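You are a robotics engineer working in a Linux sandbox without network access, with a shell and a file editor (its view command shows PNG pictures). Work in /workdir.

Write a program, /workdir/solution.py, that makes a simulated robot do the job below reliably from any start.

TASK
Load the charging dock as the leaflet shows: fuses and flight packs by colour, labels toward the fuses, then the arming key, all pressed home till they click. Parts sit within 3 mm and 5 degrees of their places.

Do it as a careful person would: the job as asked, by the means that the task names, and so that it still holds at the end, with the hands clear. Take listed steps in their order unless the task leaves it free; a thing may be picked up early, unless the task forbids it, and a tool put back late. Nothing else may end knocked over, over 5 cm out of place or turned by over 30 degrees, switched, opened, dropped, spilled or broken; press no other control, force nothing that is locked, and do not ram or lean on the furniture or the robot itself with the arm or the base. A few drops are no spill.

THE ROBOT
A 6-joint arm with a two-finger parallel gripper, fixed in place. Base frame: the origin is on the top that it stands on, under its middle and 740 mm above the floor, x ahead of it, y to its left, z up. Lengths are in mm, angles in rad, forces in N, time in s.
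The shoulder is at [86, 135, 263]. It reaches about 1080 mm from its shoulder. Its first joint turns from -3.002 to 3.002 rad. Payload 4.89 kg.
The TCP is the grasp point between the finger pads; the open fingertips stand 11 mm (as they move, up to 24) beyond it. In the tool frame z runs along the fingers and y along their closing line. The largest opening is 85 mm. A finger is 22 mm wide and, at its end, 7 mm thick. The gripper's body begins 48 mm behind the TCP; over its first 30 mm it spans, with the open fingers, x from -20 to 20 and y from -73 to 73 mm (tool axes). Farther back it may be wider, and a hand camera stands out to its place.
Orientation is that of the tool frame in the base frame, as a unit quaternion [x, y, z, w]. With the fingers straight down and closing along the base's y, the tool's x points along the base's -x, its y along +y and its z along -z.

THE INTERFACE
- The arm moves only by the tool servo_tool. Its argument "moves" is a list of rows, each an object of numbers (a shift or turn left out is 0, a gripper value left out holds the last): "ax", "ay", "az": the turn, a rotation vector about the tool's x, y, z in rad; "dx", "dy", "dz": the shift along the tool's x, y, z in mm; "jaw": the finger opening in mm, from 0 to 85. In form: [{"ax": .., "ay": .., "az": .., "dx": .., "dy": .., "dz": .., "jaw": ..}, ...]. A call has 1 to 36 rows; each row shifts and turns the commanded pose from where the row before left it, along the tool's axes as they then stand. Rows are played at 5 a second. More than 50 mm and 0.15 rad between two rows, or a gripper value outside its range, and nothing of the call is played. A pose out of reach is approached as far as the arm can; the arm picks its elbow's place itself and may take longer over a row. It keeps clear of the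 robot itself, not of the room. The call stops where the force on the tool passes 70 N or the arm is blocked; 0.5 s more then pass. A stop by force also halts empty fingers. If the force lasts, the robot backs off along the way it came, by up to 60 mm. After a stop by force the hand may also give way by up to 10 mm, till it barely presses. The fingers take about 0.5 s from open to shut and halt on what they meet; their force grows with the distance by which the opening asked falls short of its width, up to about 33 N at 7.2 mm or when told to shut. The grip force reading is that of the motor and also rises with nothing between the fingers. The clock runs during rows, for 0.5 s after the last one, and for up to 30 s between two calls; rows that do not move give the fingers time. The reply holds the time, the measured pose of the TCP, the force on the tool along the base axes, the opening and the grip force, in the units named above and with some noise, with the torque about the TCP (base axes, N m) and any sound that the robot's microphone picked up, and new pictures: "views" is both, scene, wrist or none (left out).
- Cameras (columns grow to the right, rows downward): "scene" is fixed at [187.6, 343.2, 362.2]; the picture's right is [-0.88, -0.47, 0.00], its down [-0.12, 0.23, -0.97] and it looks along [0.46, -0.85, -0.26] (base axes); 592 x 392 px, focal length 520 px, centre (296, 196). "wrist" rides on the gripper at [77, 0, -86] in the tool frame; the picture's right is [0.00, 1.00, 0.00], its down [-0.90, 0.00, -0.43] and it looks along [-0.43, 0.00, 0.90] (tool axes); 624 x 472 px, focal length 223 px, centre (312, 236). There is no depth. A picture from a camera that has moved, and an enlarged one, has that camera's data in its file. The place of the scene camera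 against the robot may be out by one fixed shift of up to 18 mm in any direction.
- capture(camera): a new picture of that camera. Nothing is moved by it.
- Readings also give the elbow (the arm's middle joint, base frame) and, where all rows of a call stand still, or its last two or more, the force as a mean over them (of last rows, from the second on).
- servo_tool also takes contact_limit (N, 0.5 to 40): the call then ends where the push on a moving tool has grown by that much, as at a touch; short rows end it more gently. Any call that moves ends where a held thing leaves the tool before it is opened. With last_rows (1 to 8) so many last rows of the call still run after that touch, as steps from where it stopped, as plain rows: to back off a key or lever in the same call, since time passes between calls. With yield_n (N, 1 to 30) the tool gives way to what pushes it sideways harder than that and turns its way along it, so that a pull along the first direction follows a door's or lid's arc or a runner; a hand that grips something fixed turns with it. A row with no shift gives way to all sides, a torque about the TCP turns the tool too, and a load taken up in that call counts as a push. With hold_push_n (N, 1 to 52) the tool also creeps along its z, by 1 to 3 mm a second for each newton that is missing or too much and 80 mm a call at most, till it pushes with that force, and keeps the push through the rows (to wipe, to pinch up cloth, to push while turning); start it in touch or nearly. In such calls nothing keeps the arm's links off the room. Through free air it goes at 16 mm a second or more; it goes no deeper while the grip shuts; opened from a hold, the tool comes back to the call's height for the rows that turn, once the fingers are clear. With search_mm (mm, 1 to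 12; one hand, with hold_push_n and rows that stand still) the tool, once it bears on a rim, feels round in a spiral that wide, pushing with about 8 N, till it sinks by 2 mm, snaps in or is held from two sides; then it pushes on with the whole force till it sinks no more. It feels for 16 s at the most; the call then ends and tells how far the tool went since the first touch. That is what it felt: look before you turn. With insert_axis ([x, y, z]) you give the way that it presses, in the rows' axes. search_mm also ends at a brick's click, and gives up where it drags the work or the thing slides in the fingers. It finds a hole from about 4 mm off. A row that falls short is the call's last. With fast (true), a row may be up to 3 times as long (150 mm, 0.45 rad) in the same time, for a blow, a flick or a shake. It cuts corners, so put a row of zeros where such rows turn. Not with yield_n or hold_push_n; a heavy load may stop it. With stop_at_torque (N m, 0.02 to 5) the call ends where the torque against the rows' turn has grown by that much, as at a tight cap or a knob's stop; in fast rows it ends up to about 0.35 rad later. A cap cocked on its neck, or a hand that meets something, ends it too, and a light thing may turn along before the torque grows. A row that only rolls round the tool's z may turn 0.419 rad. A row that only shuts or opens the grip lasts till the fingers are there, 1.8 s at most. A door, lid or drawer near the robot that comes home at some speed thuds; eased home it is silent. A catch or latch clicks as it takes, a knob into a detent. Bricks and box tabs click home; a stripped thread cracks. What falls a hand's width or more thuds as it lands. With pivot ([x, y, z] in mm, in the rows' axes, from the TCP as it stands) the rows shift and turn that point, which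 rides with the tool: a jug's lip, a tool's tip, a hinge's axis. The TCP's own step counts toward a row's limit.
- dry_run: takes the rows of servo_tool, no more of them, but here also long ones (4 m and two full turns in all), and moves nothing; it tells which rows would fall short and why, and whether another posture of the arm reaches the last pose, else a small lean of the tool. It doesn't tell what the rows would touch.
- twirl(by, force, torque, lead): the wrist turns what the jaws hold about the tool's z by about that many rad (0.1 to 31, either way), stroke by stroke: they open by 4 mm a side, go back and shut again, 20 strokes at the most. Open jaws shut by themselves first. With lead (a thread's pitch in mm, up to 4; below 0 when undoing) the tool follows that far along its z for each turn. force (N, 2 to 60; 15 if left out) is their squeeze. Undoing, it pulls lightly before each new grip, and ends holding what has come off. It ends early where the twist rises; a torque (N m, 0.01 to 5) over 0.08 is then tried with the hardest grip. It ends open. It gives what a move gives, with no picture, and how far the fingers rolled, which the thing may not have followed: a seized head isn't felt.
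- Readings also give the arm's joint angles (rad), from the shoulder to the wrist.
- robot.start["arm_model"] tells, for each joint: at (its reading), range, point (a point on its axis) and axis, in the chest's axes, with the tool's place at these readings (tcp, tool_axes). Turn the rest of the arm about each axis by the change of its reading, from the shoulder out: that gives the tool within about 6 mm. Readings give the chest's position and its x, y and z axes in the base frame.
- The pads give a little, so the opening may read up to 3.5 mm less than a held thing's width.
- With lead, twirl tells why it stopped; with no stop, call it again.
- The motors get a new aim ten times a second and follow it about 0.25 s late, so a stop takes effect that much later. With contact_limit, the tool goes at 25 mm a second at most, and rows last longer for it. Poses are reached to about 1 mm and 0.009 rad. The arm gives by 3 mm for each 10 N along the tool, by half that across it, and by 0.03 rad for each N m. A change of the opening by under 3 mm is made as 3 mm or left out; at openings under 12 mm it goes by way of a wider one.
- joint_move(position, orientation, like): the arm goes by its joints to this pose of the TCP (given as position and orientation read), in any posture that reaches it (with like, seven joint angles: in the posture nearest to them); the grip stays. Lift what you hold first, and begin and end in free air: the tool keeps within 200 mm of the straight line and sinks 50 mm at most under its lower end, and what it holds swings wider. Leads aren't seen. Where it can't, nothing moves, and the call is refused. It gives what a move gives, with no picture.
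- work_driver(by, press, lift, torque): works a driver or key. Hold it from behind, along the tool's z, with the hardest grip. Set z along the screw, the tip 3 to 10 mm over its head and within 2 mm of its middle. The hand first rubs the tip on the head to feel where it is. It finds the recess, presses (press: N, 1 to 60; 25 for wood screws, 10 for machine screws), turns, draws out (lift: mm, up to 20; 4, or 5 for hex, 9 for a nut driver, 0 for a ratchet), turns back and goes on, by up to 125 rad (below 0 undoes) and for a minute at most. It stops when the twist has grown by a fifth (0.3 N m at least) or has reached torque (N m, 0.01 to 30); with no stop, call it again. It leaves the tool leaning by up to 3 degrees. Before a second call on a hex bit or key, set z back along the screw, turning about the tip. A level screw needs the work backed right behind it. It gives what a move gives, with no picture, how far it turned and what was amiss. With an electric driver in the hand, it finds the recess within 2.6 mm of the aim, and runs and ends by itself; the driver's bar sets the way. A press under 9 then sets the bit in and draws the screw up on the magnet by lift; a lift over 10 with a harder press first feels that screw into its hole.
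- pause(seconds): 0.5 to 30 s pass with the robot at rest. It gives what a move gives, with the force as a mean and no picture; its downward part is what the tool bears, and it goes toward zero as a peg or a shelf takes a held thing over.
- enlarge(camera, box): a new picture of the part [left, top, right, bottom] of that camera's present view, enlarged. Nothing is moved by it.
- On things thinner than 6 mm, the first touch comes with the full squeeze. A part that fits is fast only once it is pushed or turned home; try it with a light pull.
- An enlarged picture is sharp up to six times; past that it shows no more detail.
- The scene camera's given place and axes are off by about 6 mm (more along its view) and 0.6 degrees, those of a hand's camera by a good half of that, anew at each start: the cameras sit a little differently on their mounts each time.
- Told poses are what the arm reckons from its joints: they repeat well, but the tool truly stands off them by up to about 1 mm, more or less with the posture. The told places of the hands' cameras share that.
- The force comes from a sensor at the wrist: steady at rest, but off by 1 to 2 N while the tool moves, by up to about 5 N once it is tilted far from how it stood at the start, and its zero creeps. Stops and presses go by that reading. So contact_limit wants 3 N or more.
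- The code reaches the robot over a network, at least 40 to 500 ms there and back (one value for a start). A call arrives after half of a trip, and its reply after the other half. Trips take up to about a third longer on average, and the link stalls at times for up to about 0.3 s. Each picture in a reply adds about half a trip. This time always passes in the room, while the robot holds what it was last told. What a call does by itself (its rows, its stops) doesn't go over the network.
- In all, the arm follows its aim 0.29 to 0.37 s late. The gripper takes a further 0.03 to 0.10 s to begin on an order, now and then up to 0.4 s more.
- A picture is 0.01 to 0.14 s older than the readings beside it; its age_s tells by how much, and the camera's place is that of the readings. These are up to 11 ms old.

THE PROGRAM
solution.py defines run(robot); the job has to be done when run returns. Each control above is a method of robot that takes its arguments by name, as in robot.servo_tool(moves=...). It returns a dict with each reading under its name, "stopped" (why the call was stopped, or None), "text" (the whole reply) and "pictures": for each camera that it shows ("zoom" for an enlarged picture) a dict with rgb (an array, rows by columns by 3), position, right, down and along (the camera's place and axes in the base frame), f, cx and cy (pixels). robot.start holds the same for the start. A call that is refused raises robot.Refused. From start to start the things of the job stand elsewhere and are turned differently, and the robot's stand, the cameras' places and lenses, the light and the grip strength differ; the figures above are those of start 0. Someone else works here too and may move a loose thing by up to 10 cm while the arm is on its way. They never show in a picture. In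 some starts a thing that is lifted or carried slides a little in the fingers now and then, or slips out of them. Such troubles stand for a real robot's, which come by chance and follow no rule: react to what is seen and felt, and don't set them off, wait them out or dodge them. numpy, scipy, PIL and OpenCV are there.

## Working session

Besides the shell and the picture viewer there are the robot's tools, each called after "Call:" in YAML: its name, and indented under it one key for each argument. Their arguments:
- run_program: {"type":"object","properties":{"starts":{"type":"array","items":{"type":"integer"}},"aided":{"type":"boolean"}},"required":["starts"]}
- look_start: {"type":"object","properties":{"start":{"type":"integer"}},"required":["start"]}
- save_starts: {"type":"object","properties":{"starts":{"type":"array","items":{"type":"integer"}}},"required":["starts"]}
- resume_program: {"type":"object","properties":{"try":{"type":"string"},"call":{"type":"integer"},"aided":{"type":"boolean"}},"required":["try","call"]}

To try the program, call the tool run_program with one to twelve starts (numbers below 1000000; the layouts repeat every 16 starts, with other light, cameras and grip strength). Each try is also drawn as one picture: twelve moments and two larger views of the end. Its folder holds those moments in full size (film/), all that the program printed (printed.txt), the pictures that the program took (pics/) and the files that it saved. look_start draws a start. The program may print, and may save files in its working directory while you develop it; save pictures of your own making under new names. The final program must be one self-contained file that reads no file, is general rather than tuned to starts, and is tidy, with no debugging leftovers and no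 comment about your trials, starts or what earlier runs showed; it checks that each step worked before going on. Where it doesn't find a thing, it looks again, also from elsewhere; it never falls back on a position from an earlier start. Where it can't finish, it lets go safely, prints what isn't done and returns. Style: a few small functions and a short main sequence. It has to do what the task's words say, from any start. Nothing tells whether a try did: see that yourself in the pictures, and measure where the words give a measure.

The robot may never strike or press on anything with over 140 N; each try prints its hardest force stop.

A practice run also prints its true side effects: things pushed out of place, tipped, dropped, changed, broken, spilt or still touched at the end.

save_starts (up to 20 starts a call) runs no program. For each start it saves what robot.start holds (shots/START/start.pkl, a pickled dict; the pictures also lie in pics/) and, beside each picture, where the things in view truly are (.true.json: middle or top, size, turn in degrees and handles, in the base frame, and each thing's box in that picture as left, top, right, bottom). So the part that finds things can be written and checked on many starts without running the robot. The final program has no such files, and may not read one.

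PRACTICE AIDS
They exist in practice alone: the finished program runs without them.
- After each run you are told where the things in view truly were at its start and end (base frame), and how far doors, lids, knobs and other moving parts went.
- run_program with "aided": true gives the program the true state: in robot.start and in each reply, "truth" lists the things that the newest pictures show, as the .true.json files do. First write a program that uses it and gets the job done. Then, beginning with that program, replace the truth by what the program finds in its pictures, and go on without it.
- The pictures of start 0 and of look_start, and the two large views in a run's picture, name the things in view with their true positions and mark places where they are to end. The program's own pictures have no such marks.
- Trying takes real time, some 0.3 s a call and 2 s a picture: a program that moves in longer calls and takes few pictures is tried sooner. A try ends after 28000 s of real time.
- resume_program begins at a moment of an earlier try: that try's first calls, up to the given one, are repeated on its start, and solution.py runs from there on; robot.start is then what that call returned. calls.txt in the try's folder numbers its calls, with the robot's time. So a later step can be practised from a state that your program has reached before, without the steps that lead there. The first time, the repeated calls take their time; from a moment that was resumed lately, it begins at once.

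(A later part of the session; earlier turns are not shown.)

Call:
run_program:
  starts: [112,113,116,117,120,122,123,124,125,127,126,115]

```text
start 112: the program ran to its end; ended at 1258 s after 718 calls; force stops 0; side effects: none; picture: runs/020_start112/film.png
truly, at the start (base frame, mm): charging dock middle [464.0, -521.0, 22.0], turned 142.0 degrees; blue fuse middle [330.0, -391.0, 3.0], turned -58.0 degrees; blue flight pack middle [616.0, -617.0, 29.0], turned 84.0 degrees; red fuse middle [581.0, -292.0, 6.0], turned -135.0 degrees; red flight pack middle [581.0, -374.0, 29.0], turned 80.0 degrees; yellow fuse middle [506.0, -200.0, 3.0], turned 135.0 degrees; yellow flight pack middle [726.0, -539.0, 29.0], turned -12.0 degrees; red fuse middle [425.0, -248.0, 11.0], turned 89.0 degrees; red flight pack middle [601.0, -430.0, 29.0], turned -170.0 degrees; blue fuse middle [552.0, -249.0, 3.0], turned 107.0 degrees; blue flight pack middle [604.0, -327.0, 29.0], turned -13.0 degrees; yellow fuse middle [511.0, -318.0, 11.0], turned 20.0 degrees; yellow flight pack middle [655.0, -500.0, 29.0], turned -146.0 degrees; arming key middle [392.0, -322.0, 21.0], turned -152.0 degrees; dock leaflet middle [252.0, -628.0, 133.0], turned 134.0 degrees; folded teal t-shirt middle [281.0, -190.0, 31.0], turned 136.0 degrees
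truly, at the end (base frame, mm): charging dock middle [392.0, -492.0, 22.0], turned 142.0 degrees; blue fuse middle [495.0, -531.0, 47.0], turned -38.0 degrees; blue flight pack middle [459.0, -577.0, 51.0], turned 142.0 degrees; red fuse middle [409.0, -464.0, 47.0], turned -39.0 degrees; red flight pack middle [430.0, -555.0, 51.0], turned 142.0 degrees; yellow fuse middle [438.0, -487.0, 46.0], turned -38.0 degrees; yellow flight pack middle [317.0, -466.0, 51.0], turned 141.0 degrees; red fuse middle [466.0, -509.0, 47.0], turned -38.0 degrees; red flight pack middle [374.0, -510.0, 51.0], turned 142.0 degrees; blue fuse middle [381.0, -442.0, 47.0], turned -38.0 degrees; blue flight pack middle [346.0, -488.0, 52.0], turned 142.0 degrees; yellow fuse middle [353.0, -420.0, 46.0], turned -39.0 degrees; yellow flight pack middle [402.0, -532.0, 51.0], turned 142.0 degrees; arming key middle [288.0, -443.0, 43.0], turned -38.0 degrees; dock leaflet middle [252.0, -628.0, 133.0], turned 134.0 degrees; folded teal t-shirt middle [281.0, -190.0, 31.0], turned 136.0 degrees
The dock is loaded.

start 113: the program ran to its end; ended at 1216 s after 723 calls; force stops 0; side effects: none; picture: runs/020_start113/film.png
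truly, at the start (base frame, mm): charging dock middle [557.0, -359.0, 22.0], turned 132.0 degrees; blue fuse middle [564.0, -190.0, 3.0], turned -97.0 degrees; blue flight pack middle [769.0, -337.0, 29.0], turned -62.0 degrees; red fuse middle [640.0, -171.0, 11.0], turned 169.0 degrees; red flight pack middle [667.0, -277.0, 29.0], turned 63.0 degrees; yellow fuse middle [585.0, 13.0, 3.0], turned -158.0 degrees; yellow flight pack middle [791.0, -410.0, 29.0], turned -84.0 degrees; red fuse middle [566.0, -127.0, 19.0], turned 135.0 degrees; red flight pack middle [708.0, -229.0, 29.0], turned -14.0 degrees; blue fuse middle [634.0, -76.0, 11.0], turned -65.0 degrees; blue flight pack middle [777.0, -231.0, 29.0], turned -114.0 degrees; yellow fuse middle [609.0, -262.0, 3.0], turned 114.0 degrees; yellow flight pack middle [708.0, -331.0, 29.0], turned -114.0 degrees; arming key middle [455.0, -230.0, 21.0], turned -157.0 degrees; dock leaflet middle [413.0, -539.0, 133.0], turned 134.0 degrees; folded teal t-shirt middle [423.0, -48.0, 31.0], turned 136.0 degrees
truly, at the end (base frame, mm): charging dock middle [557.0, -359.0, 22.0], turned 132.0 degrees; blue fuse middle [555.0, -309.0, 47.0], turned -47.0 degrees; blue flight pack middle [512.0, -348.0, 51.0], turned 133.0 degrees; red fuse middle [579.0, -336.0, 47.0], turned -48.0 degrees; red flight pack middle [584.0, -428.0, 52.0], turned 133.0 degrees; yellow fuse middle [603.0, -362.0, 47.0], turned -48.0 degrees; yellow flight pack middle [488.0, -321.0, 51.0], turned 132.0 degrees; red fuse middle [627.0, -389.0, 46.0], turned 132.0 degrees; red flight pack middle [536.0, -374.0, 51.0], turned 132.0 degrees; blue fuse middle [651.0, -416.0, 47.0], turned -48.0 degrees; blue flight pack middle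 [608.0, -455.0, 51.0], turned 132.0 degrees; yellow fuse middle [531.0, -282.0, 47.0], turned -48.0 degrees; yellow flight pack middle [560.0, -401.0, 52.0], turned 132.0 degrees; arming key middle [463.0, -293.0, 43.0], turned 132.0 degrees; dock leaflet middle [413.0, -539.0, 133.0], turned 134.0 degrees; folded teal t-shirt middle [423.0, -49.0, 31.0], turned 136.0 degrees
Trying again for the blue fuse of channel 5: something is in the way.
The dock is loaded.

start 116: the program ran to its end; ended at 1376 s after 798 calls; force stops 0; side effects: none; picture: runs/020_start116/film.png
truly, at the start (base frame, mm): charging dock middle [821.0, -142.0, 22.0], turned -164.0 degrees; blue fuse middle [633.0, 34.0, 11.0], turned -3.0 degrees; blue flight pack middle [954.0, 7.0, 29.0], turned -99.0 degrees; red fuse middle [696.0, 39.0, 11.0], turned -106.0 degrees; red flight pack middle [815.0, -3.0, 29.0], turned -156.0 degrees; yellow fuse middle [602.0, 49.0, 11.0], turned 156.0 degrees; yellow flight pack middle [877.0, 115.0, 29.0], turned -74.0 degrees; red fuse middle [615.0, -45.0, 3.0], turned 109.0 degrees; red flight pack middle [827.0, 72.0, 29.0], turned -94.0 degrees; blue fuse middle [645.0, 70.0, 19.0], turned 180.0 degrees; blue flight pack middle [778.0, 92.0, 29.0], turned -139.0 degrees; yellow fuse middle [683.0, -5.0, 11.0], turned 153.0 degrees; yellow flight pack middle [891.0, 9.0, 29.0], turned -128.0 degrees; arming key middle [619.0, -106.0, 21.0], turned -48.0 degrees; folded teal t-shirt middle [433.0, -35.0, 31.0], turned -179.0 degrees; folded teal t-shirt middle [426.0, -39.0, 10.0], turned 179.0 degrees
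truly, at the end (base frame, mm): charging dock middle [821.0, -142.0, 22.0], turned -164.0 degrees; blue fuse middle [774.0, -122.0, 47.0], turned 16.0 degrees; blue flight pack middle [791.0, -178.0, 51.0], turned -164.0 degrees; red fuse middle [809.0, -112.0, 47.0], turned 16.0 degrees; red flight pack middle [894.0, -147.0, 51.0], turned -164.0 degrees; yellow fuse middle [740.0, -132.0, 46.0], turned 17.0 degrees; yellow flight pack middle [756.0, -188.0, 51.0], turned -164.0 degrees; red fuse middle [878.0, -92.0, 47.0], turned 16.0 degrees; red flight pack middle [825.0, -167.0, 52.0], turned -163.0 degrees; blue fuse middle [912.0, -82.0, 46.0], turned -164.0 degrees; blue flight pack middle [929.0, -137.0, 51.0], turned -163.0 degrees; yellow fuse middle [843.0, -102.0, 47.0], turned 17.0 degrees; yellow flight pack middle [860.0, -157.0, 51.0], turned -164.0 degrees; arming key middle [721.0, -198.0, 43.0], turned 16.0 degrees; dock leaflet middle [699.0, -393.0, 133.0], turned 170.0 degrees; folded teal t-shirt middle [433.0, -35.0, 31.0], turned -179.0 degrees
Trying again for the blue fuse of channel 1: the part slipped from the fingers.
Trying again for the red fuse of channel 2: the part slipped from the fingers.
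Trying again for the yellow pack of channel 6: the part slipped from the fingers.
The dock is loaded.

start 117: the program ran to its end; ended at 1323 s after 697 calls; force stops 0; side effects: none; picture: runs/020_start117/film.png
truly, at the start (base frame, mm): charging dock middle [729.0, -70.0, 22.0], turned -180.0 degrees; blue fuse middle [554.0, 28.0, 6.0], turned -15.0 degrees; blue flight pack middle [858.0, 49.0, 29.0], turned -171.0 degrees; red fuse middle [620.0, 121.0, 11.0], turned -112.0 degrees; red flight pack middle [731.0, 48.0, 29.0], turned -136.0 degrees; yellow fuse middle [529.0, 155.0, 3.0], turned -176.0 degrees; yellow flight pack middle [836.0, 145.0, 29.0], turned -139.0 degrees; red fuse middle [521.0, 101.0, 11.0], turned 107.0 degrees; red flight pack middle [781.0, 148.0, 29.0], turned 10.0 degrees; blue fuse middle [634.0, 171.0, 3.0], turned -29.0 degrees; blue flight pack middle [709.0, 160.0, 29.0], turned 177.0 degrees; yellow fuse middle [687.0, 91.0, 10.0], turned 102.0 degrees; yellow flight pack middle [780.0, 54.0, 29.0], turned -180.0 degrees; arming key middle [529.0, -52.0, 21.0], turned -109.0 degrees; folded teal t-shirt middle [383.0, 15.0, 31.0], turned -179.0 degrees; folded teal t-shirt middle [376.0, 11.0, 10.0], turned 179.0 degrees
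truly, at the end (base frame, mm): charging dock middle [729.0, -70.0, 22.0], turned -180.0 degrees; blue fuse middle [689.0, -38.0, 46.0], turned 0.0 degrees; blue flight pack middle [690.0, -96.0, 52.0], turned -180.0 degrees; red fuse middle [725.0, -38.0, 46.0], turned -180.0 degrees; red flight pack middle [798.0, -95.0, 51.0], turned 179.0 degrees; yellow fuse middle [761.0, -38.0, 47.0], turned 0.0 degrees; yellow flight pack middle [654.0, -96.0, 51.0], turned 180.0 degrees; red fuse middle [797.0, -37.0, 47.0], turned 0.0 degrees; red flight pack middle [726.0, -96.0, 52.0], turned -180.0 degrees; blue fuse middle [833.0, -37.0, 46.0], turned 0.0 degrees; blue flight pack middle [834.0, -95.0, 51.0], turned -180.0 degrees; yellow fuse middle [653.0, -38.0, 46.0], turned 180.0 degrees; yellow flight pack middle [762.0, -95.0, 52.0], turned 180.0 degrees; arming key middle [617.0, -96.0, 43.0], turned 0.0 degrees; dock leaflet middle [732.0, -301.0, 133.0], turned 177.0 degrees; folded teal t-shirt middle [383.0, 15.0, 31.0], turned -179.0 degrees
The dock is loaded.

start 120: the program ran to its end; ended at 1596 s after 846 calls; force stops 0; side effects: none; picture: runs/020_start120/film.png
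truly, at the start (base frame, mm): charging dock middle [719.0, -128.0, 22.0], turned -178.0 degrees; blue fuse middle [547.0, -33.0, 3.0], turned 47.0 degrees; blue flight pack middle [929.0, -56.0, 29.0], turned -108.0 degrees; red fuse middle [676.0, 164.0, 3.0], turned -22.0 degrees; red flight pack middle [698.0, 81.0, 29.0], turned -125.0 degrees; yellow fuse middle [520.0, 179.0, 3.0], turned -179.0 degrees; yellow flight pack middle [907.0, 153.0, 29.0], turned -169.0 degrees; red fuse middle [604.0, -11.0, 3.0], turned 149.0 degrees; red flight pack middle [918.0, 22.0, 29.0], turned 150.0 degrees; blue fuse middle [606.0, 168.0, 3.0], turned -12.0 degrees; blue flight pack middle [769.0, 158.0, 29.0], turned -85.0 degrees; yellow fuse middle [653.0, 27.0, 6.0], turned -9.0 degrees; yellow flight pack middle [823.0, 33.0, 29.0], turned 119.0 degrees; arming key middle [547.0, -89.0, 21.0], turned -154.0 degrees
truly, at the end (base frame, mm): charging dock middle [719.0, -128.0, 22.0], turned -178.0 degrees; blue fuse middle [678.0, -97.0, 47.0], turned 2.0 degrees; blue flight pack middle [825.0, -150.0, 51.0], turned -178.0 degrees; red fuse middle [714.0, -96.0, 47.0], turned 2.0 degrees; red flight pack middle [717.0, -154.0, 51.0], turned -178.0 degrees; yellow fuse middle [750.0, -95.0, 46.0], turned 2.0 degrees; yellow flight pack middle [753.0, -153.0, 51.0], turned -178.0 degrees; red fuse middle [786.0, -93.0, 46.0], turned -178.0 degrees; red flight pack middle [789.0, -151.0, 51.0], turned -178.0 degrees; blue fuse middle [822.0, -92.0, 46.0], turned 2.0 degrees; blue flight pack middle [681.0, -155.0, 51.0], turned -178.0 degrees; yellow fuse middle [643.0, -98.0, 47.0], turned 2.0 degrees; yellow flight pack middle [645.0, -156.0, 52.0], turned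 -178.0 degrees; arming key middle [608.0, -157.0, 43.0], turned -178.0 degrees; dock leaflet middle [711.0, -342.0, 133.0], turned 173.0 degrees; folded teal t-shirt middle [383.0, 15.0, 31.0], turned -179.0 degrees
Trying again for the red fuse of channel 2: the part slipped from the fingers.
Trying again for the blue fuse of channel 5: the blue fuse is not where it was.
Trying again for the red pack of channel 2: the part slipped from the fingers.
Trying again for the yellow pack of channel 6: the pack did not go into its opening.
The dock is loaded.

start 122: the program ran to its end; ended at 1374 s after 788 calls; force stops 0; side effects: none; picture: runs/020_start122/film.png
truly, at the start (base frame, mm): charging dock middle [787.0, -62.0, 22.0], turned -1.0 degrees; blue fuse middle [637.0, 86.0, 11.0], turned -77.0 degrees; blue flight pack middle [984.0, -23.0, 29.0], turned -42.0 degrees; red fuse middle [757.0, 143.0, 3.0], turned 3.0 degrees; red flight pack middle [786.0, 92.0, 29.0], turned -105.0 degrees; yellow fuse middle [578.0, 228.0, 3.0], turned -54.0 degrees; yellow flight pack middle [950.0, 136.0, 29.0], turned 92.0 degrees; red fuse middle [608.0, 97.0, 11.0], turned 146.0 degrees; red flight pack middle [900.0, 227.0, 29.0], turned -81.0 degrees; blue fuse middle [655.0, 188.0, 11.0], turned -177.0 degrees; blue flight pack middle [849.0, 117.0, 29.0], turned 108.0 degrees; yellow fuse middle [724.0, 70.0, 3.0], turned -121.0 degrees; yellow flight pack middle [854.0, 65.0, 29.0], turned 107.0 degrees; arming key middle [616.0, -81.0, 21.0], turned 155.0 degrees; folded teal t-shirt middle [433.0, 65.0, 31.0], turned -179.0 degrees; folded teal t-shirt middle [426.0, 61.0, 10.0], turned 179.0 degrees
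truly, at the end (base frame, mm): charging dock middle [787.0, -63.0, 22.0], turned -1.0 degrees; blue fuse middle [825.0, -95.0, 46.0], turned -2.0 degrees; blue flight pack middle [683.0, -34.0, 51.0], turned -2.0 degrees; red fuse middle [717.0, -93.0, 46.0], turned -1.0 degrees; red flight pack middle [790.0, -36.0, 51.0], turned -1.0 degrees; yellow fuse middle [753.0, -94.0, 47.0], turned -1.0 degrees; yellow flight pack middle [754.0, -36.0, 51.0], turned -1.0 degrees; red fuse middle [789.0, -95.0, 46.0], turned -1.0 degrees; red flight pack middle [719.0, -35.0, 51.0], turned -1.0 degrees; blue fuse middle [681.0, -92.0, 47.0], turned -2.0 degrees; blue flight pack middle [827.0, -37.0, 51.0], turned -1.0 degrees; yellow fuse middle [861.0, -96.0, 46.0], turned -1.0 degrees; yellow flight pack middle [862.0, -38.0, 51.0], turned -1.0 degrees; arming key middle [900.0, -39.0, 43.0], turned 179.0 degrees; dock leaflet middle [807.0, -266.0, 133.0], turned -176.0 degrees; folded teal t-shirt middle [433.0, 65.0, 31.0], turned -179.0 degrees
Trying again for the yellow fuse of channel 3: the fingers did not close on the yellow fuse as they should (0.0 mm).
The dock is loaded.

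start 123: the program ran to its end; ended at 1545 s after 795 calls; force stops 0; side effects: none; picture: runs/020_start123/film.png
truly, at the start (base frame, mm): charging dock middle [529.0, -452.0, 22.0], turned 135.0 degrees; blue fuse middle [529.0, -199.0, 11.0], turned -104.0 degrees; blue flight pack middle [744.0, -466.0, 29.0], turned -63.0 degrees; red fuse middle [680.0, -217.0, 3.0], turned -153.0 degrees; red flight pack middle [634.0, -304.0, 29.0], turned -20.0 degrees; yellow fuse middle [553.0, -80.0, 3.0], turned 172.0 degrees; yellow flight pack middle [818.0, -416.0, 29.0], turned 64.0 degrees; red fuse middle [482.0, -235.0, 3.0], turned -135.0 degrees; red flight pack middle [701.0, -312.0, 29.0], turned -24.0 degrees; blue fuse middle [602.0, -162.0, 3.0], turned 150.0 degrees; blue flight pack middle [577.0, -343.0, 29.0], turned -85.0 degrees; yellow fuse middle [462.0, -290.0, 3.0], turned 65.0 degrees; yellow flight pack middle [676.0, -399.0, 29.0], turned -168.0 degrees; arming key middle [419.0, -336.0, 21.0], turned -170.0 degrees; dock leaflet middle [313.0, -569.0, 133.0], turned 142.0 degrees
truly, at the end (base frame, mm): charging dock middle [595.0, -497.0, 22.0], turned 134.0 degrees; blue fuse middle [592.0, -447.0, 47.0], turned -46.0 degrees; blue flight pack middle [550.0, -487.0, 52.0], turned 133.0 degrees; red fuse middle [666.0, -525.0, 47.0], turned -47.0 degrees; red flight pack middle [624.0, -565.0, 52.0], turned 133.0 degrees; yellow fuse middle [641.0, -499.0, 47.0], turned -47.0 degrees; yellow flight pack middle [525.0, -461.0, 52.0], turned 133.0 degrees; red fuse middle [616.0, -473.0, 47.0], turned -47.0 degrees; red flight pack middle [574.0, -513.0, 51.0], turned 133.0 degrees; blue fuse middle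 [691.0, -551.0, 47.0], turned -47.0 degrees; blue flight pack middle [649.0, -591.0, 51.0], turned 133.0 degrees; yellow fuse middle [566.0, -420.0, 46.0], turned -47.0 degrees; yellow flight pack middle [599.0, -539.0, 52.0], turned 133.0 degrees; arming key middle [499.0, -434.0, 43.0], turned 133.0 degrees; dock leaflet middle [313.0, -569.0, 133.0], turned 142.0 degrees; folded teal t-shirt middle [352.0, -119.0, 31.0], turned 136.0 degrees
The dock is loaded.

start 124: the program ran to its end; ended at 1359 s after 732 calls; force stops 0; side effects: none; picture: runs/020_start124/film.png
truly, at the start (base frame, mm): charging dock middle [298.0, -591.0, 22.0], turned 132.0 degrees; blue fuse middle [367.0, -384.0, 11.0], turned 21.0 degrees; blue flight pack middle [419.0, -730.0, 29.0], turned 56.0 degrees; red fuse middle [403.0, -375.0, 19.0], turned 135.0 degrees; red flight pack middle [392.0, -527.0, 29.0], turned 56.0 degrees; yellow fuse middle [313.0, -211.0, 3.0], turned -49.0 degrees; yellow flight pack middle [523.0, -657.0, 29.0], turned -139.0 degrees; red fuse middle [294.0, -393.0, 7.0], turned -42.0 degrees; red flight pack middle [495.0, -524.0, 29.0], turned -123.0 degrees; blue fuse middle [422.0, -338.0, 3.0], turned -152.0 degrees; blue flight pack middle [498.0, -412.0, 29.0], turned 90.0 degrees; yellow fuse middle [361.0, -417.0, 19.0], turned 135.0 degrees; yellow flight pack middle [440.0, -501.0, 29.0], turned 24.0 degrees; arming key middle [171.0, -458.0, 21.0], turned -145.0 degrees; dock leaflet middle [56.0, -658.0, 133.0], turned 146.0 degrees
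truly, at the end (base frame, mm): charging dock middle [298.0, -591.0, 22.0], turned 132.0 degrees; blue fuse middle [392.0, -647.0, 46.0], turned -48.0 degrees; blue flight pack middle [253.0, -579.0, 51.0], turned 132.0 degrees; red fuse middle [368.0, -620.0, 46.0], turned 132.0 degrees; red flight pack middle [325.0, -659.0, 51.0], turned 132.0 degrees; yellow fuse middle [271.0, -513.0, 46.0], turned -48.0 degrees; yellow flight pack middle [228.0, -553.0, 52.0], turned 132.0 degrees; red fuse middle [319.0, -567.0, 46.0], turned -48.0 degrees; red flight pack middle [277.0, -606.0, 52.0], turned 132.0 degrees; blue fuse middle [295.0, -540.0, 46.0], turned -48.0 degrees; blue flight pack middle [349.0, -686.0, 51.0], turned 132.0 degrees; yellow fuse middle [344.0, -593.0, 46.0], turned 132.0 degrees; yellow flight pack middle [301.0, -633.0, 51.0], turned 132.0 degrees; arming key middle [204.0, -525.0, 43.0], turned -48.0 degrees; dock leaflet middle [56.0, -658.0, 133.0], turned 146.0 degrees; folded teal t-shirt middle [140.0, -261.0, 31.0], turned 136.0 degrees
Trying again for the red fuse of channel 4: the red fuse is not where it was put.
The dock is loaded.

start 125: the program ran to its end; ended at 1296 s after 685 calls; force stops 0; side effects: none; picture: runs/020_start125/film.png
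truly, at the start (base frame, mm): charging dock middle [694.0, -122.0, 22.0], turned -174.0 degrees; blue fuse middle [550.0, -7.0, 3.0], turned 157.0 degrees; blue flight pack middle [765.0, 89.0, 29.0], turned 22.0 degrees; red fuse middle [709.0, 158.0, 3.0], turned 57.0 degrees; red flight pack middle [687.0, 1.0, 29.0], turned -32.0 degrees; yellow fuse middle [540.0, 120.0, 19.0], turned 180.0 degrees; yellow flight pack middle [928.0, 91.0, 29.0], turned 11.0 degrees; red fuse middle [559.0, 90.0, 11.0], turned 166.0 degrees; red flight pack middle [786.0, 147.0, 29.0], turned 176.0 degrees; blue fuse middle [586.0, 175.0, 3.0], turned -148.0 degrees; blue flight pack middle [847.0, 91.0, 29.0], turned 43.0 degrees; yellow fuse middle [739.0, 11.0, 3.0], turned -48.0 degrees; yellow flight pack middle [854.0, 30.0, 29.0], turned -42.0 degrees; arming key middle [525.0, -66.0, 21.0], turned -124.0 degrees; dock leaflet middle [697.0, -347.0, 133.0], turned 174.0 degrees; folded teal t-shirt middle [383.0, 15.0, 31.0], turned -179.0 degrees
truly, at the end (base frame, mm): charging dock middle [694.0, -122.0, 22.0], turned -174.0 degrees; blue fuse middle [794.0, -80.0, 46.0], turned 6.0 degrees; blue flight pack middle [657.0, -152.0, 51.0], turned -174.0 degrees; red fuse middle [687.0, -91.0, 46.0], turned 6.0 degrees; red flight pack middle [693.0, -148.0, 51.0], turned -173.0 degrees; yellow fuse middle [723.0, -87.0, 46.0], turned -174.0 degrees; yellow flight pack middle [729.0, -145.0, 51.0], turned -174.0 degrees; red fuse middle [758.0, -83.0, 46.0], turned 6.0 degrees; red flight pack middle [765.0, -141.0, 51.0], turned -174.0 degrees; blue fuse middle [651.0, -95.0, 46.0], turned 6.0 degrees; blue flight pack middle [801.0, -137.0, 51.0], turned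 -174.0 degrees; yellow fuse middle [615.0, -98.0, 47.0], turned 6.0 degrees; yellow flight pack middle [622.0, -156.0, 51.0], turned -174.0 degrees; arming key middle [585.0, -160.0, 43.0], turned -174.0 degrees; folded teal t-shirt middle [383.0, 15.0, 31.0], turned -179.0 degrees; dock leaflet middle [697.0, -347.0, 133.0], turned 174.0 degrees
Trying again for the red fuse of channel 4: something is under the fingers.
The dock is loaded.

start 127: the program ran to its end; ended at 1351 s after 764 calls; force stops 0; side effects: none; picture: runs/020_start127/film.png
truly, at the start (base frame, mm): charging dock middle [805.0, -201.0, 22.0], turned -176.0 degrees; blue fuse middle [714.0, -51.0, 11.0], turned -118.0 degrees; blue flight pack middle [1052.0, -107.0, 29.0], turned -132.0 degrees; red fuse middle [829.0, 57.0, 3.0], turned -38.0 degrees; red flight pack middle [899.0, -105.0, 29.0], turned 101.0 degrees; yellow fuse middle [649.0, -1.0, 11.0], turned 71.0 degrees; yellow flight pack middle [895.0, -33.0, 29.0], turned -156.0 degrees; red fuse middle [705.0, 1.0, 11.0], turned 150.0 degrees; red flight pack middle [994.0, -36.0, 29.0], turned -108.0 degrees; blue fuse middle [649.0, 70.0, 3.0], turned -16.0 degrees; blue flight pack middle [997.0, 25.0, 29.0], turned 129.0 degrees; yellow fuse middle [773.0, -15.0, 11.0], turned 45.0 degrees; yellow flight pack middle [835.0, -42.0, 29.0], turned 83.0 degrees; arming key middle [708.0, -102.0, 21.0], turned -31.0 degrees; folded teal t-shirt middle [483.0, -85.0, 31.0], turned -179.0 degrees; folded teal t-shirt middle [476.0, -89.0, 10.0], turned 179.0 degrees
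truly, at the end (base frame, mm): charging dock middle [805.0, -201.0, 22.0], turned -176.0 degrees; blue fuse middle [763.0, -172.0, 46.0], turned 4.0 degrees; blue flight pack middle [768.0, -230.0, 52.0], turned -176.0 degrees; red fuse middle [871.0, -164.0, 47.0], turned 4.0 degrees; red flight pack middle [876.0, -222.0, 51.0], turned -176.0 degrees; yellow fuse middle [835.0, -167.0, 47.0], turned 5.0 degrees; yellow flight pack middle [840.0, -225.0, 51.0], turned -176.0 degrees; red fuse middle [799.0, -169.0, 47.0], turned 4.0 degrees; red flight pack middle [804.0, -227.0, 51.0], turned -176.0 degrees; blue fuse middle [907.0, -162.0, 47.0], turned 4.0 degrees; blue flight pack middle [912.0, -220.0, 51.0], turned -176.0 degrees; yellow fuse middle [728.0, -174.0, 47.0], turned 4.0 degrees; yellow flight pack middle [732.0, -232.0, 51.0], turned -176.0 degrees; arming key middle [695.0, -235.0, 43.0], turned 4.0 degrees; dock leaflet middle [845.0, -424.0, 133.0], turned -180.0 degrees; folded teal t-shirt middle [483.0, -85.0, 31.0], turned -179.0 degrees
Trying again for the blue fuse of channel 5: the part slid in the fingers.
The dock is loaded.

start 126: the program ran to its end; ended at 1301 s after 699 calls; force stops 0; side effects: none; picture: runs/020_start126/film.png
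truly, at the start (base frame, mm): charging dock middle [986.0, -175.0, -38.0], turned -88.0 degrees; blue fuse middle [813.0, -283.0, -49.0], turned 0.0 degrees; blue flight pack middle [886.0, -185.0, -31.0], turned 140.0 degrees; red fuse middle [748.0, -205.0, -57.0], turned -120.0 degrees; red flight pack middle [827.0, -164.0, -31.0], turned -49.0 degrees; yellow fuse middle [713.0, -438.0, -57.0], turned -63.0 degrees; yellow flight pack middle [886.0, 27.0, -31.0], turned 143.0 degrees; red fuse middle [796.0, -344.0, -49.0], turned -80.0 degrees; red flight pack middle [799.0, -33.0, -31.0], turned -48.0 degrees; blue fuse middle [780.0, -305.0, -41.0], turned -90.0 degrees; blue flight pack middle [844.0, -83.0, -31.0], turned -24.0 degrees; yellow fuse middle [881.0, -292.0, -57.0], turned -7.0 degrees; yellow flight pack middle [968.0, -3.0, -31.0], turned -19.0 degrees; arming key middle [925.0, -375.0, -39.0], turned 84.0 degrees; duster middle [239.0, 20.0, 4.0], its own corners [[164.0, -74.0, 1.0], [333.0, -63.0, 1.0], [320.0, 116.0, 1.0], [157.0, 103.0, 1.0]], 95% lying open
truly, at the end (base frame, mm): charging dock middle [986.0, -175.0, -38.0], turned -88.0 degrees; blue fuse middle [955.0, -215.0, -13.0], turned 92.0 degrees; blue flight pack middle [1013.0, -212.0, -9.0], turned -88.0 degrees; red fuse middle [951.0, -107.0, -14.0], turned 92.0 degrees; red flight pack middle [1012.0, -177.0, -9.0], turned -88.0 degrees; yellow fuse middle [953.0, -143.0, -13.0], turned 92.0 degrees; yellow flight pack middle [1015.0, -249.0, -9.0], turned -88.0 degrees; red fuse middle [954.0, -179.0, -14.0], turned 91.0 degrees; red flight pack middle [1009.0, -105.0, -9.0], turned -88.0 degrees; blue fuse middle [950.0, -70.0, -14.0], turned -88.0 degrees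; blue flight pack middle [1008.0, -69.0, -9.0], turned -88.0 degrees; yellow fuse middle [957.0, -250.0, -14.0], turned 92.0 degrees; yellow flight pack middle [1011.0, -140.0, -9.0], turned -87.0 degrees; arming key middle [1016.0, -286.0, -17.0], turned 92.0 degrees; folded teal t-shirt middle [885.0, -517.0, -29.0], turned -89.0 degrees; dock leaflet middle [1241.0, -192.0, 73.0], turned -88.0 degrees
The dock is loaded.

start 115: the program ran to its end; ended at 1263 s after 734 calls; force stops 0; side effects: none; picture: runs/020_start115/film.png
truly, at the start (base frame, mm): charging dock middle [1017.0, -187.0, -38.0], turned -99.0 degrees; blue fuse middle [855.0, -286.0, -49.0], turned -34.0 degrees; blue flight pack middle [950.0, 27.0, -31.0], turned -119.0 degrees; red fuse middle [743.0, -274.0, -57.0], turned 178.0 degrees; red flight pack middle [837.0, -171.0, -31.0], turned -11.0 degrees; yellow fuse middle [793.0, -348.0, -42.0], turned -172.0 degrees; yellow flight pack middle [728.0, -2.0, -31.0], turned 70.0 degrees; red fuse middle [842.0, -338.0, -49.0], turned -10.0 degrees; red flight pack middle [835.0, -100.0, -31.0], turned -106.0 degrees; blue fuse middle [724.0, -396.0, -57.0], turned -61.0 degrees; blue flight pack middle [733.0, -198.0, -31.0], turned 50.0 degrees; yellow fuse middle [900.0, -137.0, -57.0], turned 42.0 degrees; yellow flight pack middle [908.0, -19.0, -31.0], turned 92.0 degrees; arming key middle [967.0, -352.0, -39.0], turned -37.0 degrees; spare anticlockwise propeller middle [274.0, 314.0, 7.0], turned 7.0 degrees; spare clockwise propeller middle [270.0, 292.0, 7.0], turned 4.0 degrees
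truly, at the end (base frame, mm): charging dock middle [1017.0, -187.0, -38.0], turned -99.0 degrees; blue fuse middle [1002.0, -78.0, -13.0], turned 81.0 degrees; blue flight pack middle [1059.0, -88.0, -9.0], turned -99.0 degrees; red fuse middle [985.0, -185.0, -13.0], turned 81.0 degrees; red flight pack middle [1042.0, -194.0, -9.0], turned -99.0 degrees; yellow fuse middle [990.0, -150.0, -14.0], turned -99.0 degrees; yellow flight pack middle [1031.0, -265.0, -9.0], turned -99.0 degrees; red fuse middle [996.0, -115.0, -13.0], turned 81.0 degrees; red flight pack middle [1053.0, -123.0, -9.0], turned -99.0 degrees; blue fuse middle [979.0, -221.0, -14.0], turned 81.0 degrees; blue flight pack middle [1037.0, -229.0, -9.0], turned -99.0 degrees; yellow fuse middle [973.0, -256.0, -14.0], turned 81.0 degrees; yellow flight pack middle [1048.0, -159.0, -9.0], turned -99.0 degrees; arming key middle [1025.0, -302.0, -17.0], turned -99.0 degrees; dock leaflet middle [1258.0, -220.0, 73.0], turned -95.0 degrees; folded teal t-shirt middle [885.0, -517.0, -29.0], turned -89.0 degrees
The dock is loaded.
```

```bash
cd /workdir && ls runs/020_start120 && cat runs/020_start120/printed.txt | cut -c1-200 && grep -h "TROUBLE\|STOP" runs/020_*/log.txt | cut -c1-220; for d in runs/020_*; do echo $d $(grep -c "heard" $d/log.txt) $(grep "heard" $d/log.txt | sed 's/ call.*//' | sort | uniq -c | tr -s ' ' | tr '\n' ';'); done
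```

```text
calls.txt
dump.pkl.gz
film
film.png
log.txt
pics
printed.txt
solution.py
Trying again for the red fuse of channel 2: the part slipped from the fingers.
Trying again for the blue fuse of channel 5: the blue fuse is not where it was.
Trying again for the red pack of channel 2: the part slipped from the fingers.
Trying again for the yellow pack of channel 6: the pack did not go into its opening.
The dock is loaded.
TROUBLE something is in the way call 357
      STOP stopped in row 5: the held thing left the tool; the commanded pose is now the measured one call 126
TROUBLE the part slipped from the fingers call 128
      STOP stopped in row 4: the held thing left the tool; the commanded pose is now the measured one call 209
TROUBLE the part slipped from the fingers call 210
      STOP stopped in row 4: the held thing left the tool; the commanded pose is now the measured one call 701
TROUBLE the part slipped from the fingers call 702
      STOP stopped in row 9: the held thing left the tool; the commanded pose is now the measured one call 187
TROUBLE the part slipped from the fingers call 187
TROUBLE the blue fuse is not where it was call 379
      STOP stopped in row 4: the held thing left the tool; the commanded pose is now the measured one call 564
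TROUBLE the part slipped from the fingers call 565
TROUBLE the pack did not go into its opening call 745
TROUBLE the fingers did not close on the yellow fuse as they should (0.0 mm) call 259
      STOP stopped in row 6: the held thing left the tool; the commanded pose is now the measured one call 299
TROUBLE the red fuse is not where it was put call 310
TROUBLE something is under the fingers call 273
TROUBLE the part slid in the fingers call 353
runs/020_start112 13 13 heard snap servo_tool;
runs/020_start113 13 13 heard snap servo_tool;
runs/020_start115 13 13 heard snap servo_tool;
runs/020_start116 13 13 heard snap servo_tool;
runs/020_start117 13 13 heard snap servo_tool;
runs/020_start120 13 13 heard snap servo_tool;
runs/020_start122 13 13 heard snap servo_tool;
runs/020_start123 13 13 heard snap servo_tool;
runs/020_start124 13 13 heard snap servo_tool;
runs/020_start125 13 13 heard snap servo_tool;
runs/020_start126 13 13 heard snap servo_tool;
runs/020_start127 13 13 heard snap servo_tool;
```

View /workdir/runs/020_start120/film.png

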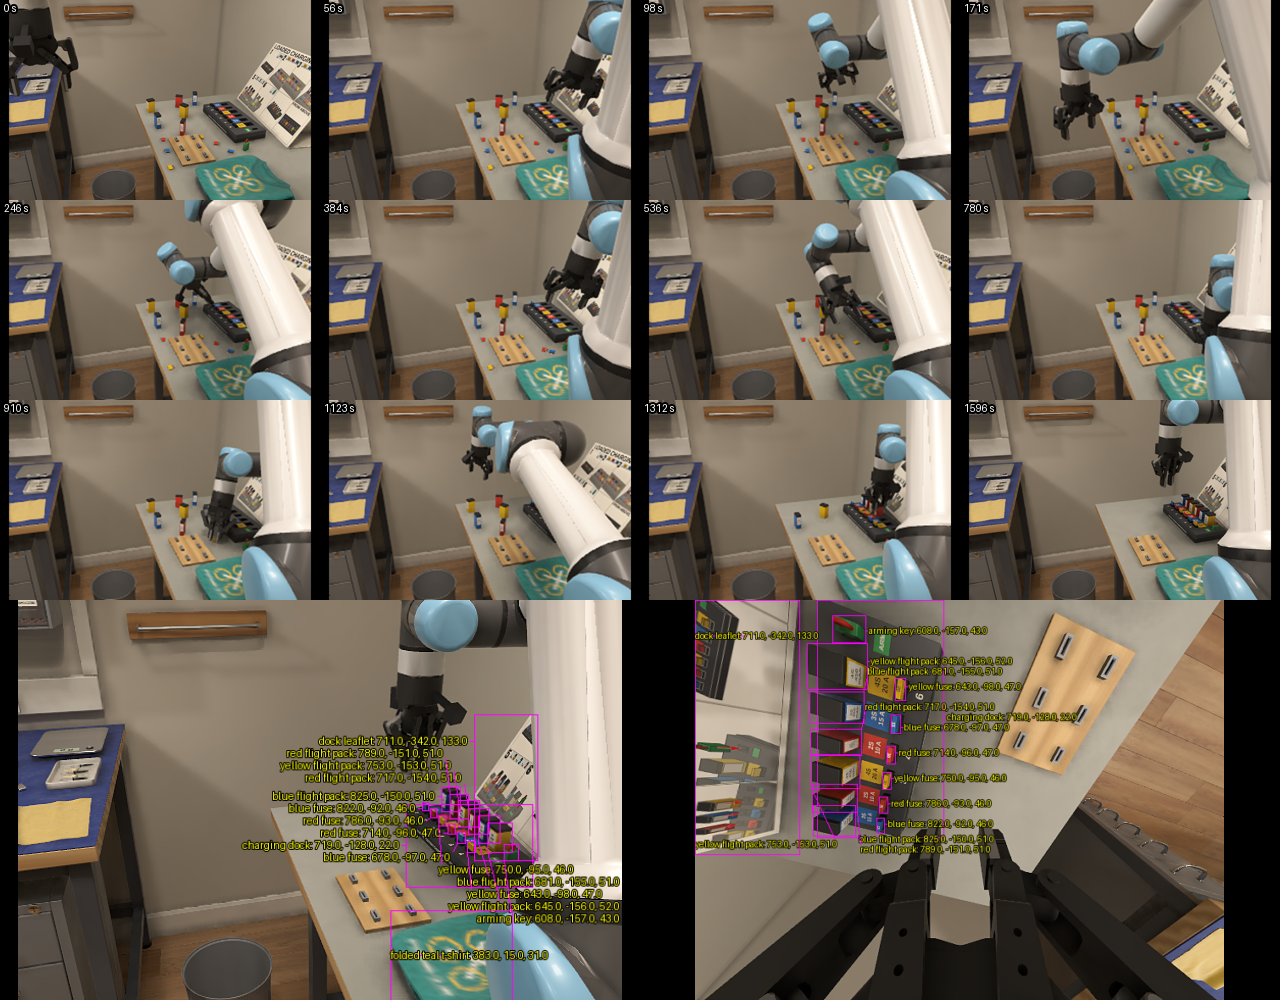

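```bash
cd /workdir && for s in 113 124 125; do echo "== $s"; grep -v "press\|ease" runs/020_start$s/log.txt | grep -B9 -A7 "TROUBLE" | cut -c1-210; done
```

```text
== 113
   off centre 0.08
   took 18.7 33.5 544.7
   set [ 0.2 -0.5 -0.7] True
   more views 0.51
   fit blue fuse [ 545.3 -197.1    2.8] fuse [ 545.2 -197.6    1.4] 0.42
   part blue fuse [ 545.2 -197.6    1.4] moved [-0.1 -0.4 -1.1] [0. 1. 0.] yaw 179.24
call 350 the blue fuse of channel 5 <- fuse [ 545.2 -197.6    1.6] home 7.98 18.9 [50. 40.]
   line up 48 0.12 [0.1 0.  0.1] 1.74
   in the way [-0.2  0.6 18.2] [ 3.  -0.1 -2.3] [ 545.3 -184.4   31.8] [ 0.  -0.8 -0.6] [-0.   0.6 -0.8]
TROUBLE something is in the way call 357
   dock 112 112 0.07 [-0.1 -0.3  0.5] 0.04 view [  2.3 -48.5 301.6]
board score 0.81
survey 10 9 633.2
   with rough 10 set()
call 382 the blue fuse of channel 5 <- fuse [ 545.4 -197.5    1.8] [ 561.3 -229.1    2.8] 7.95 18.9 [0. 0.]
   line up 48 0.15 [0.3 0.1 0.4] 0.64
   down [ 0.6 -0.4 -1.2] False [-0.1  1.3  0.4]
== 124
   seated True [ 0.4 -0.  -0.9] 511.8
call 285 the red fuse of channel 4 <- fuse [ 292.  -395.5    4.6] [ 255.3 -410.5    2.1] 8.72 18.9 [ 0.8 23.3]
   line up 48 0.19 [-0.1  0.  -0.1] 0.69
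   down [ 0.5  0.4 -1.4] False [ 0.3 -0.2  0.2]
   off centre -0.07
   took 19.0 27.1 535.9
      STOP stopped in row 6: the held thing left the tool; the commanded pose is now the measured one call 299
   set [-0.2 -0.2  1.8] True
   fit red fuse [ 255.3 -410.5    2.1] fuse [ 255.3 -410.5    2.5] inf
TROUBLE the red fuse is not where it was put call 310
   dock 112 112 0.07 [-0.1 -0.1  0. ] 0.08 view [  2.7 -49.  298.3]
board score 0.82
survey 10 9 611.4
   with rough 13 {'red'}
   fit red fuse [ 243.5 -440.6    1.6] fuse [ 243.5 -440.6    2.6] 0.11
   part red fuse [ 243.5 -440.6    2.6] moved [0.  0.  0.6] [0. 1. 0.] yaw 139.19
call 340 the red fuse of channel 4 <- fuse [ 243.5 -440.6    2.1] [ 255.3 -410.5    2.1] 10.53 19.3 [5. 5.]
== 125
   line up 48 0.11 [-0.   0.3  0.1] 0.28
   down [ 0.5  0.4 -0.3] True [ 0.  -0.2  0.8]
   off centre -0.79
   took 18.7 43.2 460.7
   set [ 0.5 -0.1  0.1] True
   fit red fuse [576.  -23.6   1.6] fuse [576.4 -23.8   2.4] 0.26
   part red fuse [576.4 -23.8   2.4] moved [ 0.3 -0.2 -0.1] [ 0. -1. -0.] yaw -45.21
call 263 the red fuse of channel 4 <- fuse [576.4 -23.8   1.5] home 5.86 18.9 [55. 35.]
   line up 48 0.1 [-0.1 -0.2  0. ] 0.06
TROUBLE something is under the fingers call 273
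   dock 112 112 0.11 [-0.1  0.2  0. ] 0.03 view [  0.9 -53.7 302.5]
board score 0.82
survey 10 10 554.5
   with rough 11 set()
call 298 the red fuse of channel 4 <- fuse [576.3 -23.9   1.5] home 6.99 18.9 [45. 45.]
   line up 48 0.09 [0.  0.1 0.1] 0.39
   down [ 0.2 -0.2 -0.5] False [-2.6  1.8  2.1]
```

```bash
cd /workdir && echo "== 120"; grep -B32 -A45 "TROUBLE the pack did" runs/020_start120/log.txt | cut -c1-190; echo; for d in runs/020_*; do echo $d probes $(grep -c "probe" $d/log.txt) ontop $(grep -c "on top" $d/log.txt) unclicked $(grep -c "seated False" $d/log.txt); done
```

```text
== 120
   line up 48 0.34 [ 0.1 -0.2 -0.4] 1.23
   down [-0.6  0.   0.3] False [-0.9  0.   1.1]
   off centre -0.65
   took 30.0 27.8 1336.6
   dock 66 64 0.05 [-0.   0.5 -0.2] 0.16 view [113.1  26.7 191.7]
   in hand 0.0 truth None
   probe 0.0 0.0
      press [-0.3  0.1  9.5] [-0.5 -0.1  0.4]
      press [-0.2  0.1  9.5] [-3.   0.7  2.4]
      press [-0.4  0.1  8.6] [-0.7 -0.5  5.3]
      press [-0.4  0.   6.4] [-1.5  1.1  3.7]
      press [-0.4  0.2  5.9] [-2.  -0.4  5.5]
      press [-0.4  0.1  5.6] [-0.8  0.8  7.6]
      press [-0.3 -0.1  4.7] [-1.5  1.6 11.1]
      press [-0.1  0.2  3.9] [-1.9 -0.5 13.8]
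      press [-0.2  0.   3.4] [-0.9  0.2 15.9]
      heard snap servo_tool call 720
      press [-0.3 -0.1 -0. ] [-2.9  2.1 10.4]
      ease [-0.4  0.  -0.1] [-3.9  0.2  0.8]
   seated True [-0.4  0.  -0.1] 1368.5
call 723 the yellow pack of channel 6 <- pack [822.3  32.9  25.4] home 2.48 30.0 [0. 0.]
   line up 48 0.31 [ 0.2 -0.3 -0.2] 0.17
   down [ 0.2 -0.1 -0.1] False [-0.8  0.2  0.8]
   off centre -0.21
   took 30.0 27.7 1393.9
   dock 68 61 0.08 [0.3 0.4 0.2] 0.03 view [151.4  25.8 190.9]
   in hand 1.6 truth None
   probe 0.0 0.0
      press [ 0.1 -0.2 20.5] [-0.3 -0.8  0.7]
      press [ 0.1 -0.2 20.5] [ 0.3 -0.5  3.4]
      press [ 0.1 -0.2 20.5] [ 1.5 -1.3  8.2]
      ease [ 0.2 -0.2 20.4] [-0.2 -0.4  0.9]
TROUBLE the pack did not go into its opening call 745
   set [ 0.2 -0.3  8.5] True
   fit yellow pack [640.7 -11.7  24.7] pack [641.8 -12.9  26.2] 0.3
   part yellow pack [641.8 -12.9  26.2] moved [ 1.1 -1.2  1.2] [0. 0. 1.] yaw 165.1
   dock 110 108 0.08 [-0.2 -0.4 -0. ] 0.37 view [  1.  -51.3 294.7]
board score 0.83
survey 10 2 1481.0
   with rough 4 set()
call 783 the yellow pack of channel 6 <- pack [641.8 -12.9  25.9] home 2.39 30.0 [0. 0.]
   line up 48 0.35 [ 0.5  0.2 -0.5] 1.75
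   down [-1.1 -0.8  0. ] False [-0.9  0.4  1. ]
   off centre 1.05
   took 30.0 27.9 1502.0
   dock 64 59 0.07 [0.2 0.2 0.3] 0.06 view [152.   26.9 191.6]
   in hand 0.0 truth None
   probe 0.0 0.0
      press [-0.3  0.2 10. ] [0.3 0.6 0.1]
      press [ 0.1  0.2 10. ] [-1.5  0.6  2.5]
      press [-0.1 -0.1  8.8] [0.6 1.4 5.1]
      press [ 0.4 -0.   7.2] [-1.7  1.   3.1]
      press [ 0.1 -0.2  6.1] [-1.   2.4  5.9]
      press [ 0.1 -0.   5.6] [-1.1  0.9  7.8]
      press [0.1 0.1 4.9] [-0.8  0.3 11. ]
      press [-0.  -0.1  4.5] [ 0.5  1.3 12.8]
      heard snap servo_tool call 809
      press [-0.1 -0.1  0.7] [0.6 1.9 9.9]
      ease [-0.1  0.1  0.6] [-0.2  0.1  0.5]
   seated True [-0.1  0.1  0.6] 1531.8
call 812 the arming key <- key [546.9 -88.8  13.3] home 2.48 20.8 [0. 0.]
   line up 48 0.09 [ 0.  -0.   0.2] 1.32
   down [-0.1 -0.2 -0. ] False [-0.5  0.5  1.3]
   off centre -0.02
   took 21.3 27.3 1555.7
   dock 51 39 0.07 [0.2 0.7 0.6] 0.25 view [187.8  26.7 175.5]
   in hand 0.0 truth None
   probe 0.0 0.0
      press [-0.1  0.3 12.5] [-1.   0.5 -0.9]
      press [ 0.2  0.1 10.9] [-2.8  1.4  0.9]
      press [-0.1  0.3  9.2] [0.1 0.5 0.3]
      press [ 0.2 -0.4  7.6] [-3.   0.7  0.8]
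      press [ 0.2 -0.6  6.5] [-3.5  1.4  1.3]
      press [-0.1  0.5  4.2] [-2.  -1.4  1.6]
      press [0.  0.3 2.9] [-4.   0.2  1.5]
      press [-0.1  0.5  1. ] [-0.7 -0.1  1.3]
      press [0.  0.4 1. ] [-1.6  0.2  4.7]
      press [0.  0.5 0.9] [-0.3 -0.1  9.7]

runs/020_start112 probes 13 ontop 0 unclicked 0
runs/020_start113 probes 13 ontop 0 unclicked 0
runs/020_start115 probes 13 ontop 0 unclicked 0
runs/020_start116 probes 13 ontop 0 unclicked 0
runs/020_start117 probes 13 ontop 0 unclicked 0
runs/020_start120 probes 14 ontop 0 unclicked 0
runs/020_start122 probes 13 ontop 0 unclicked 0
runs/020_start123 probes 13 ontop 0 unclicked 0
runs/020_start124 probes 13 ontop 0 unclicked 0
runs/020_start125 probes 13 ontop 0 unclicked 0
runs/020_start126 probes 13 ontop 0 unclicked 0
runs/020_start127 probes 14 ontop 0 unclicked 0
```

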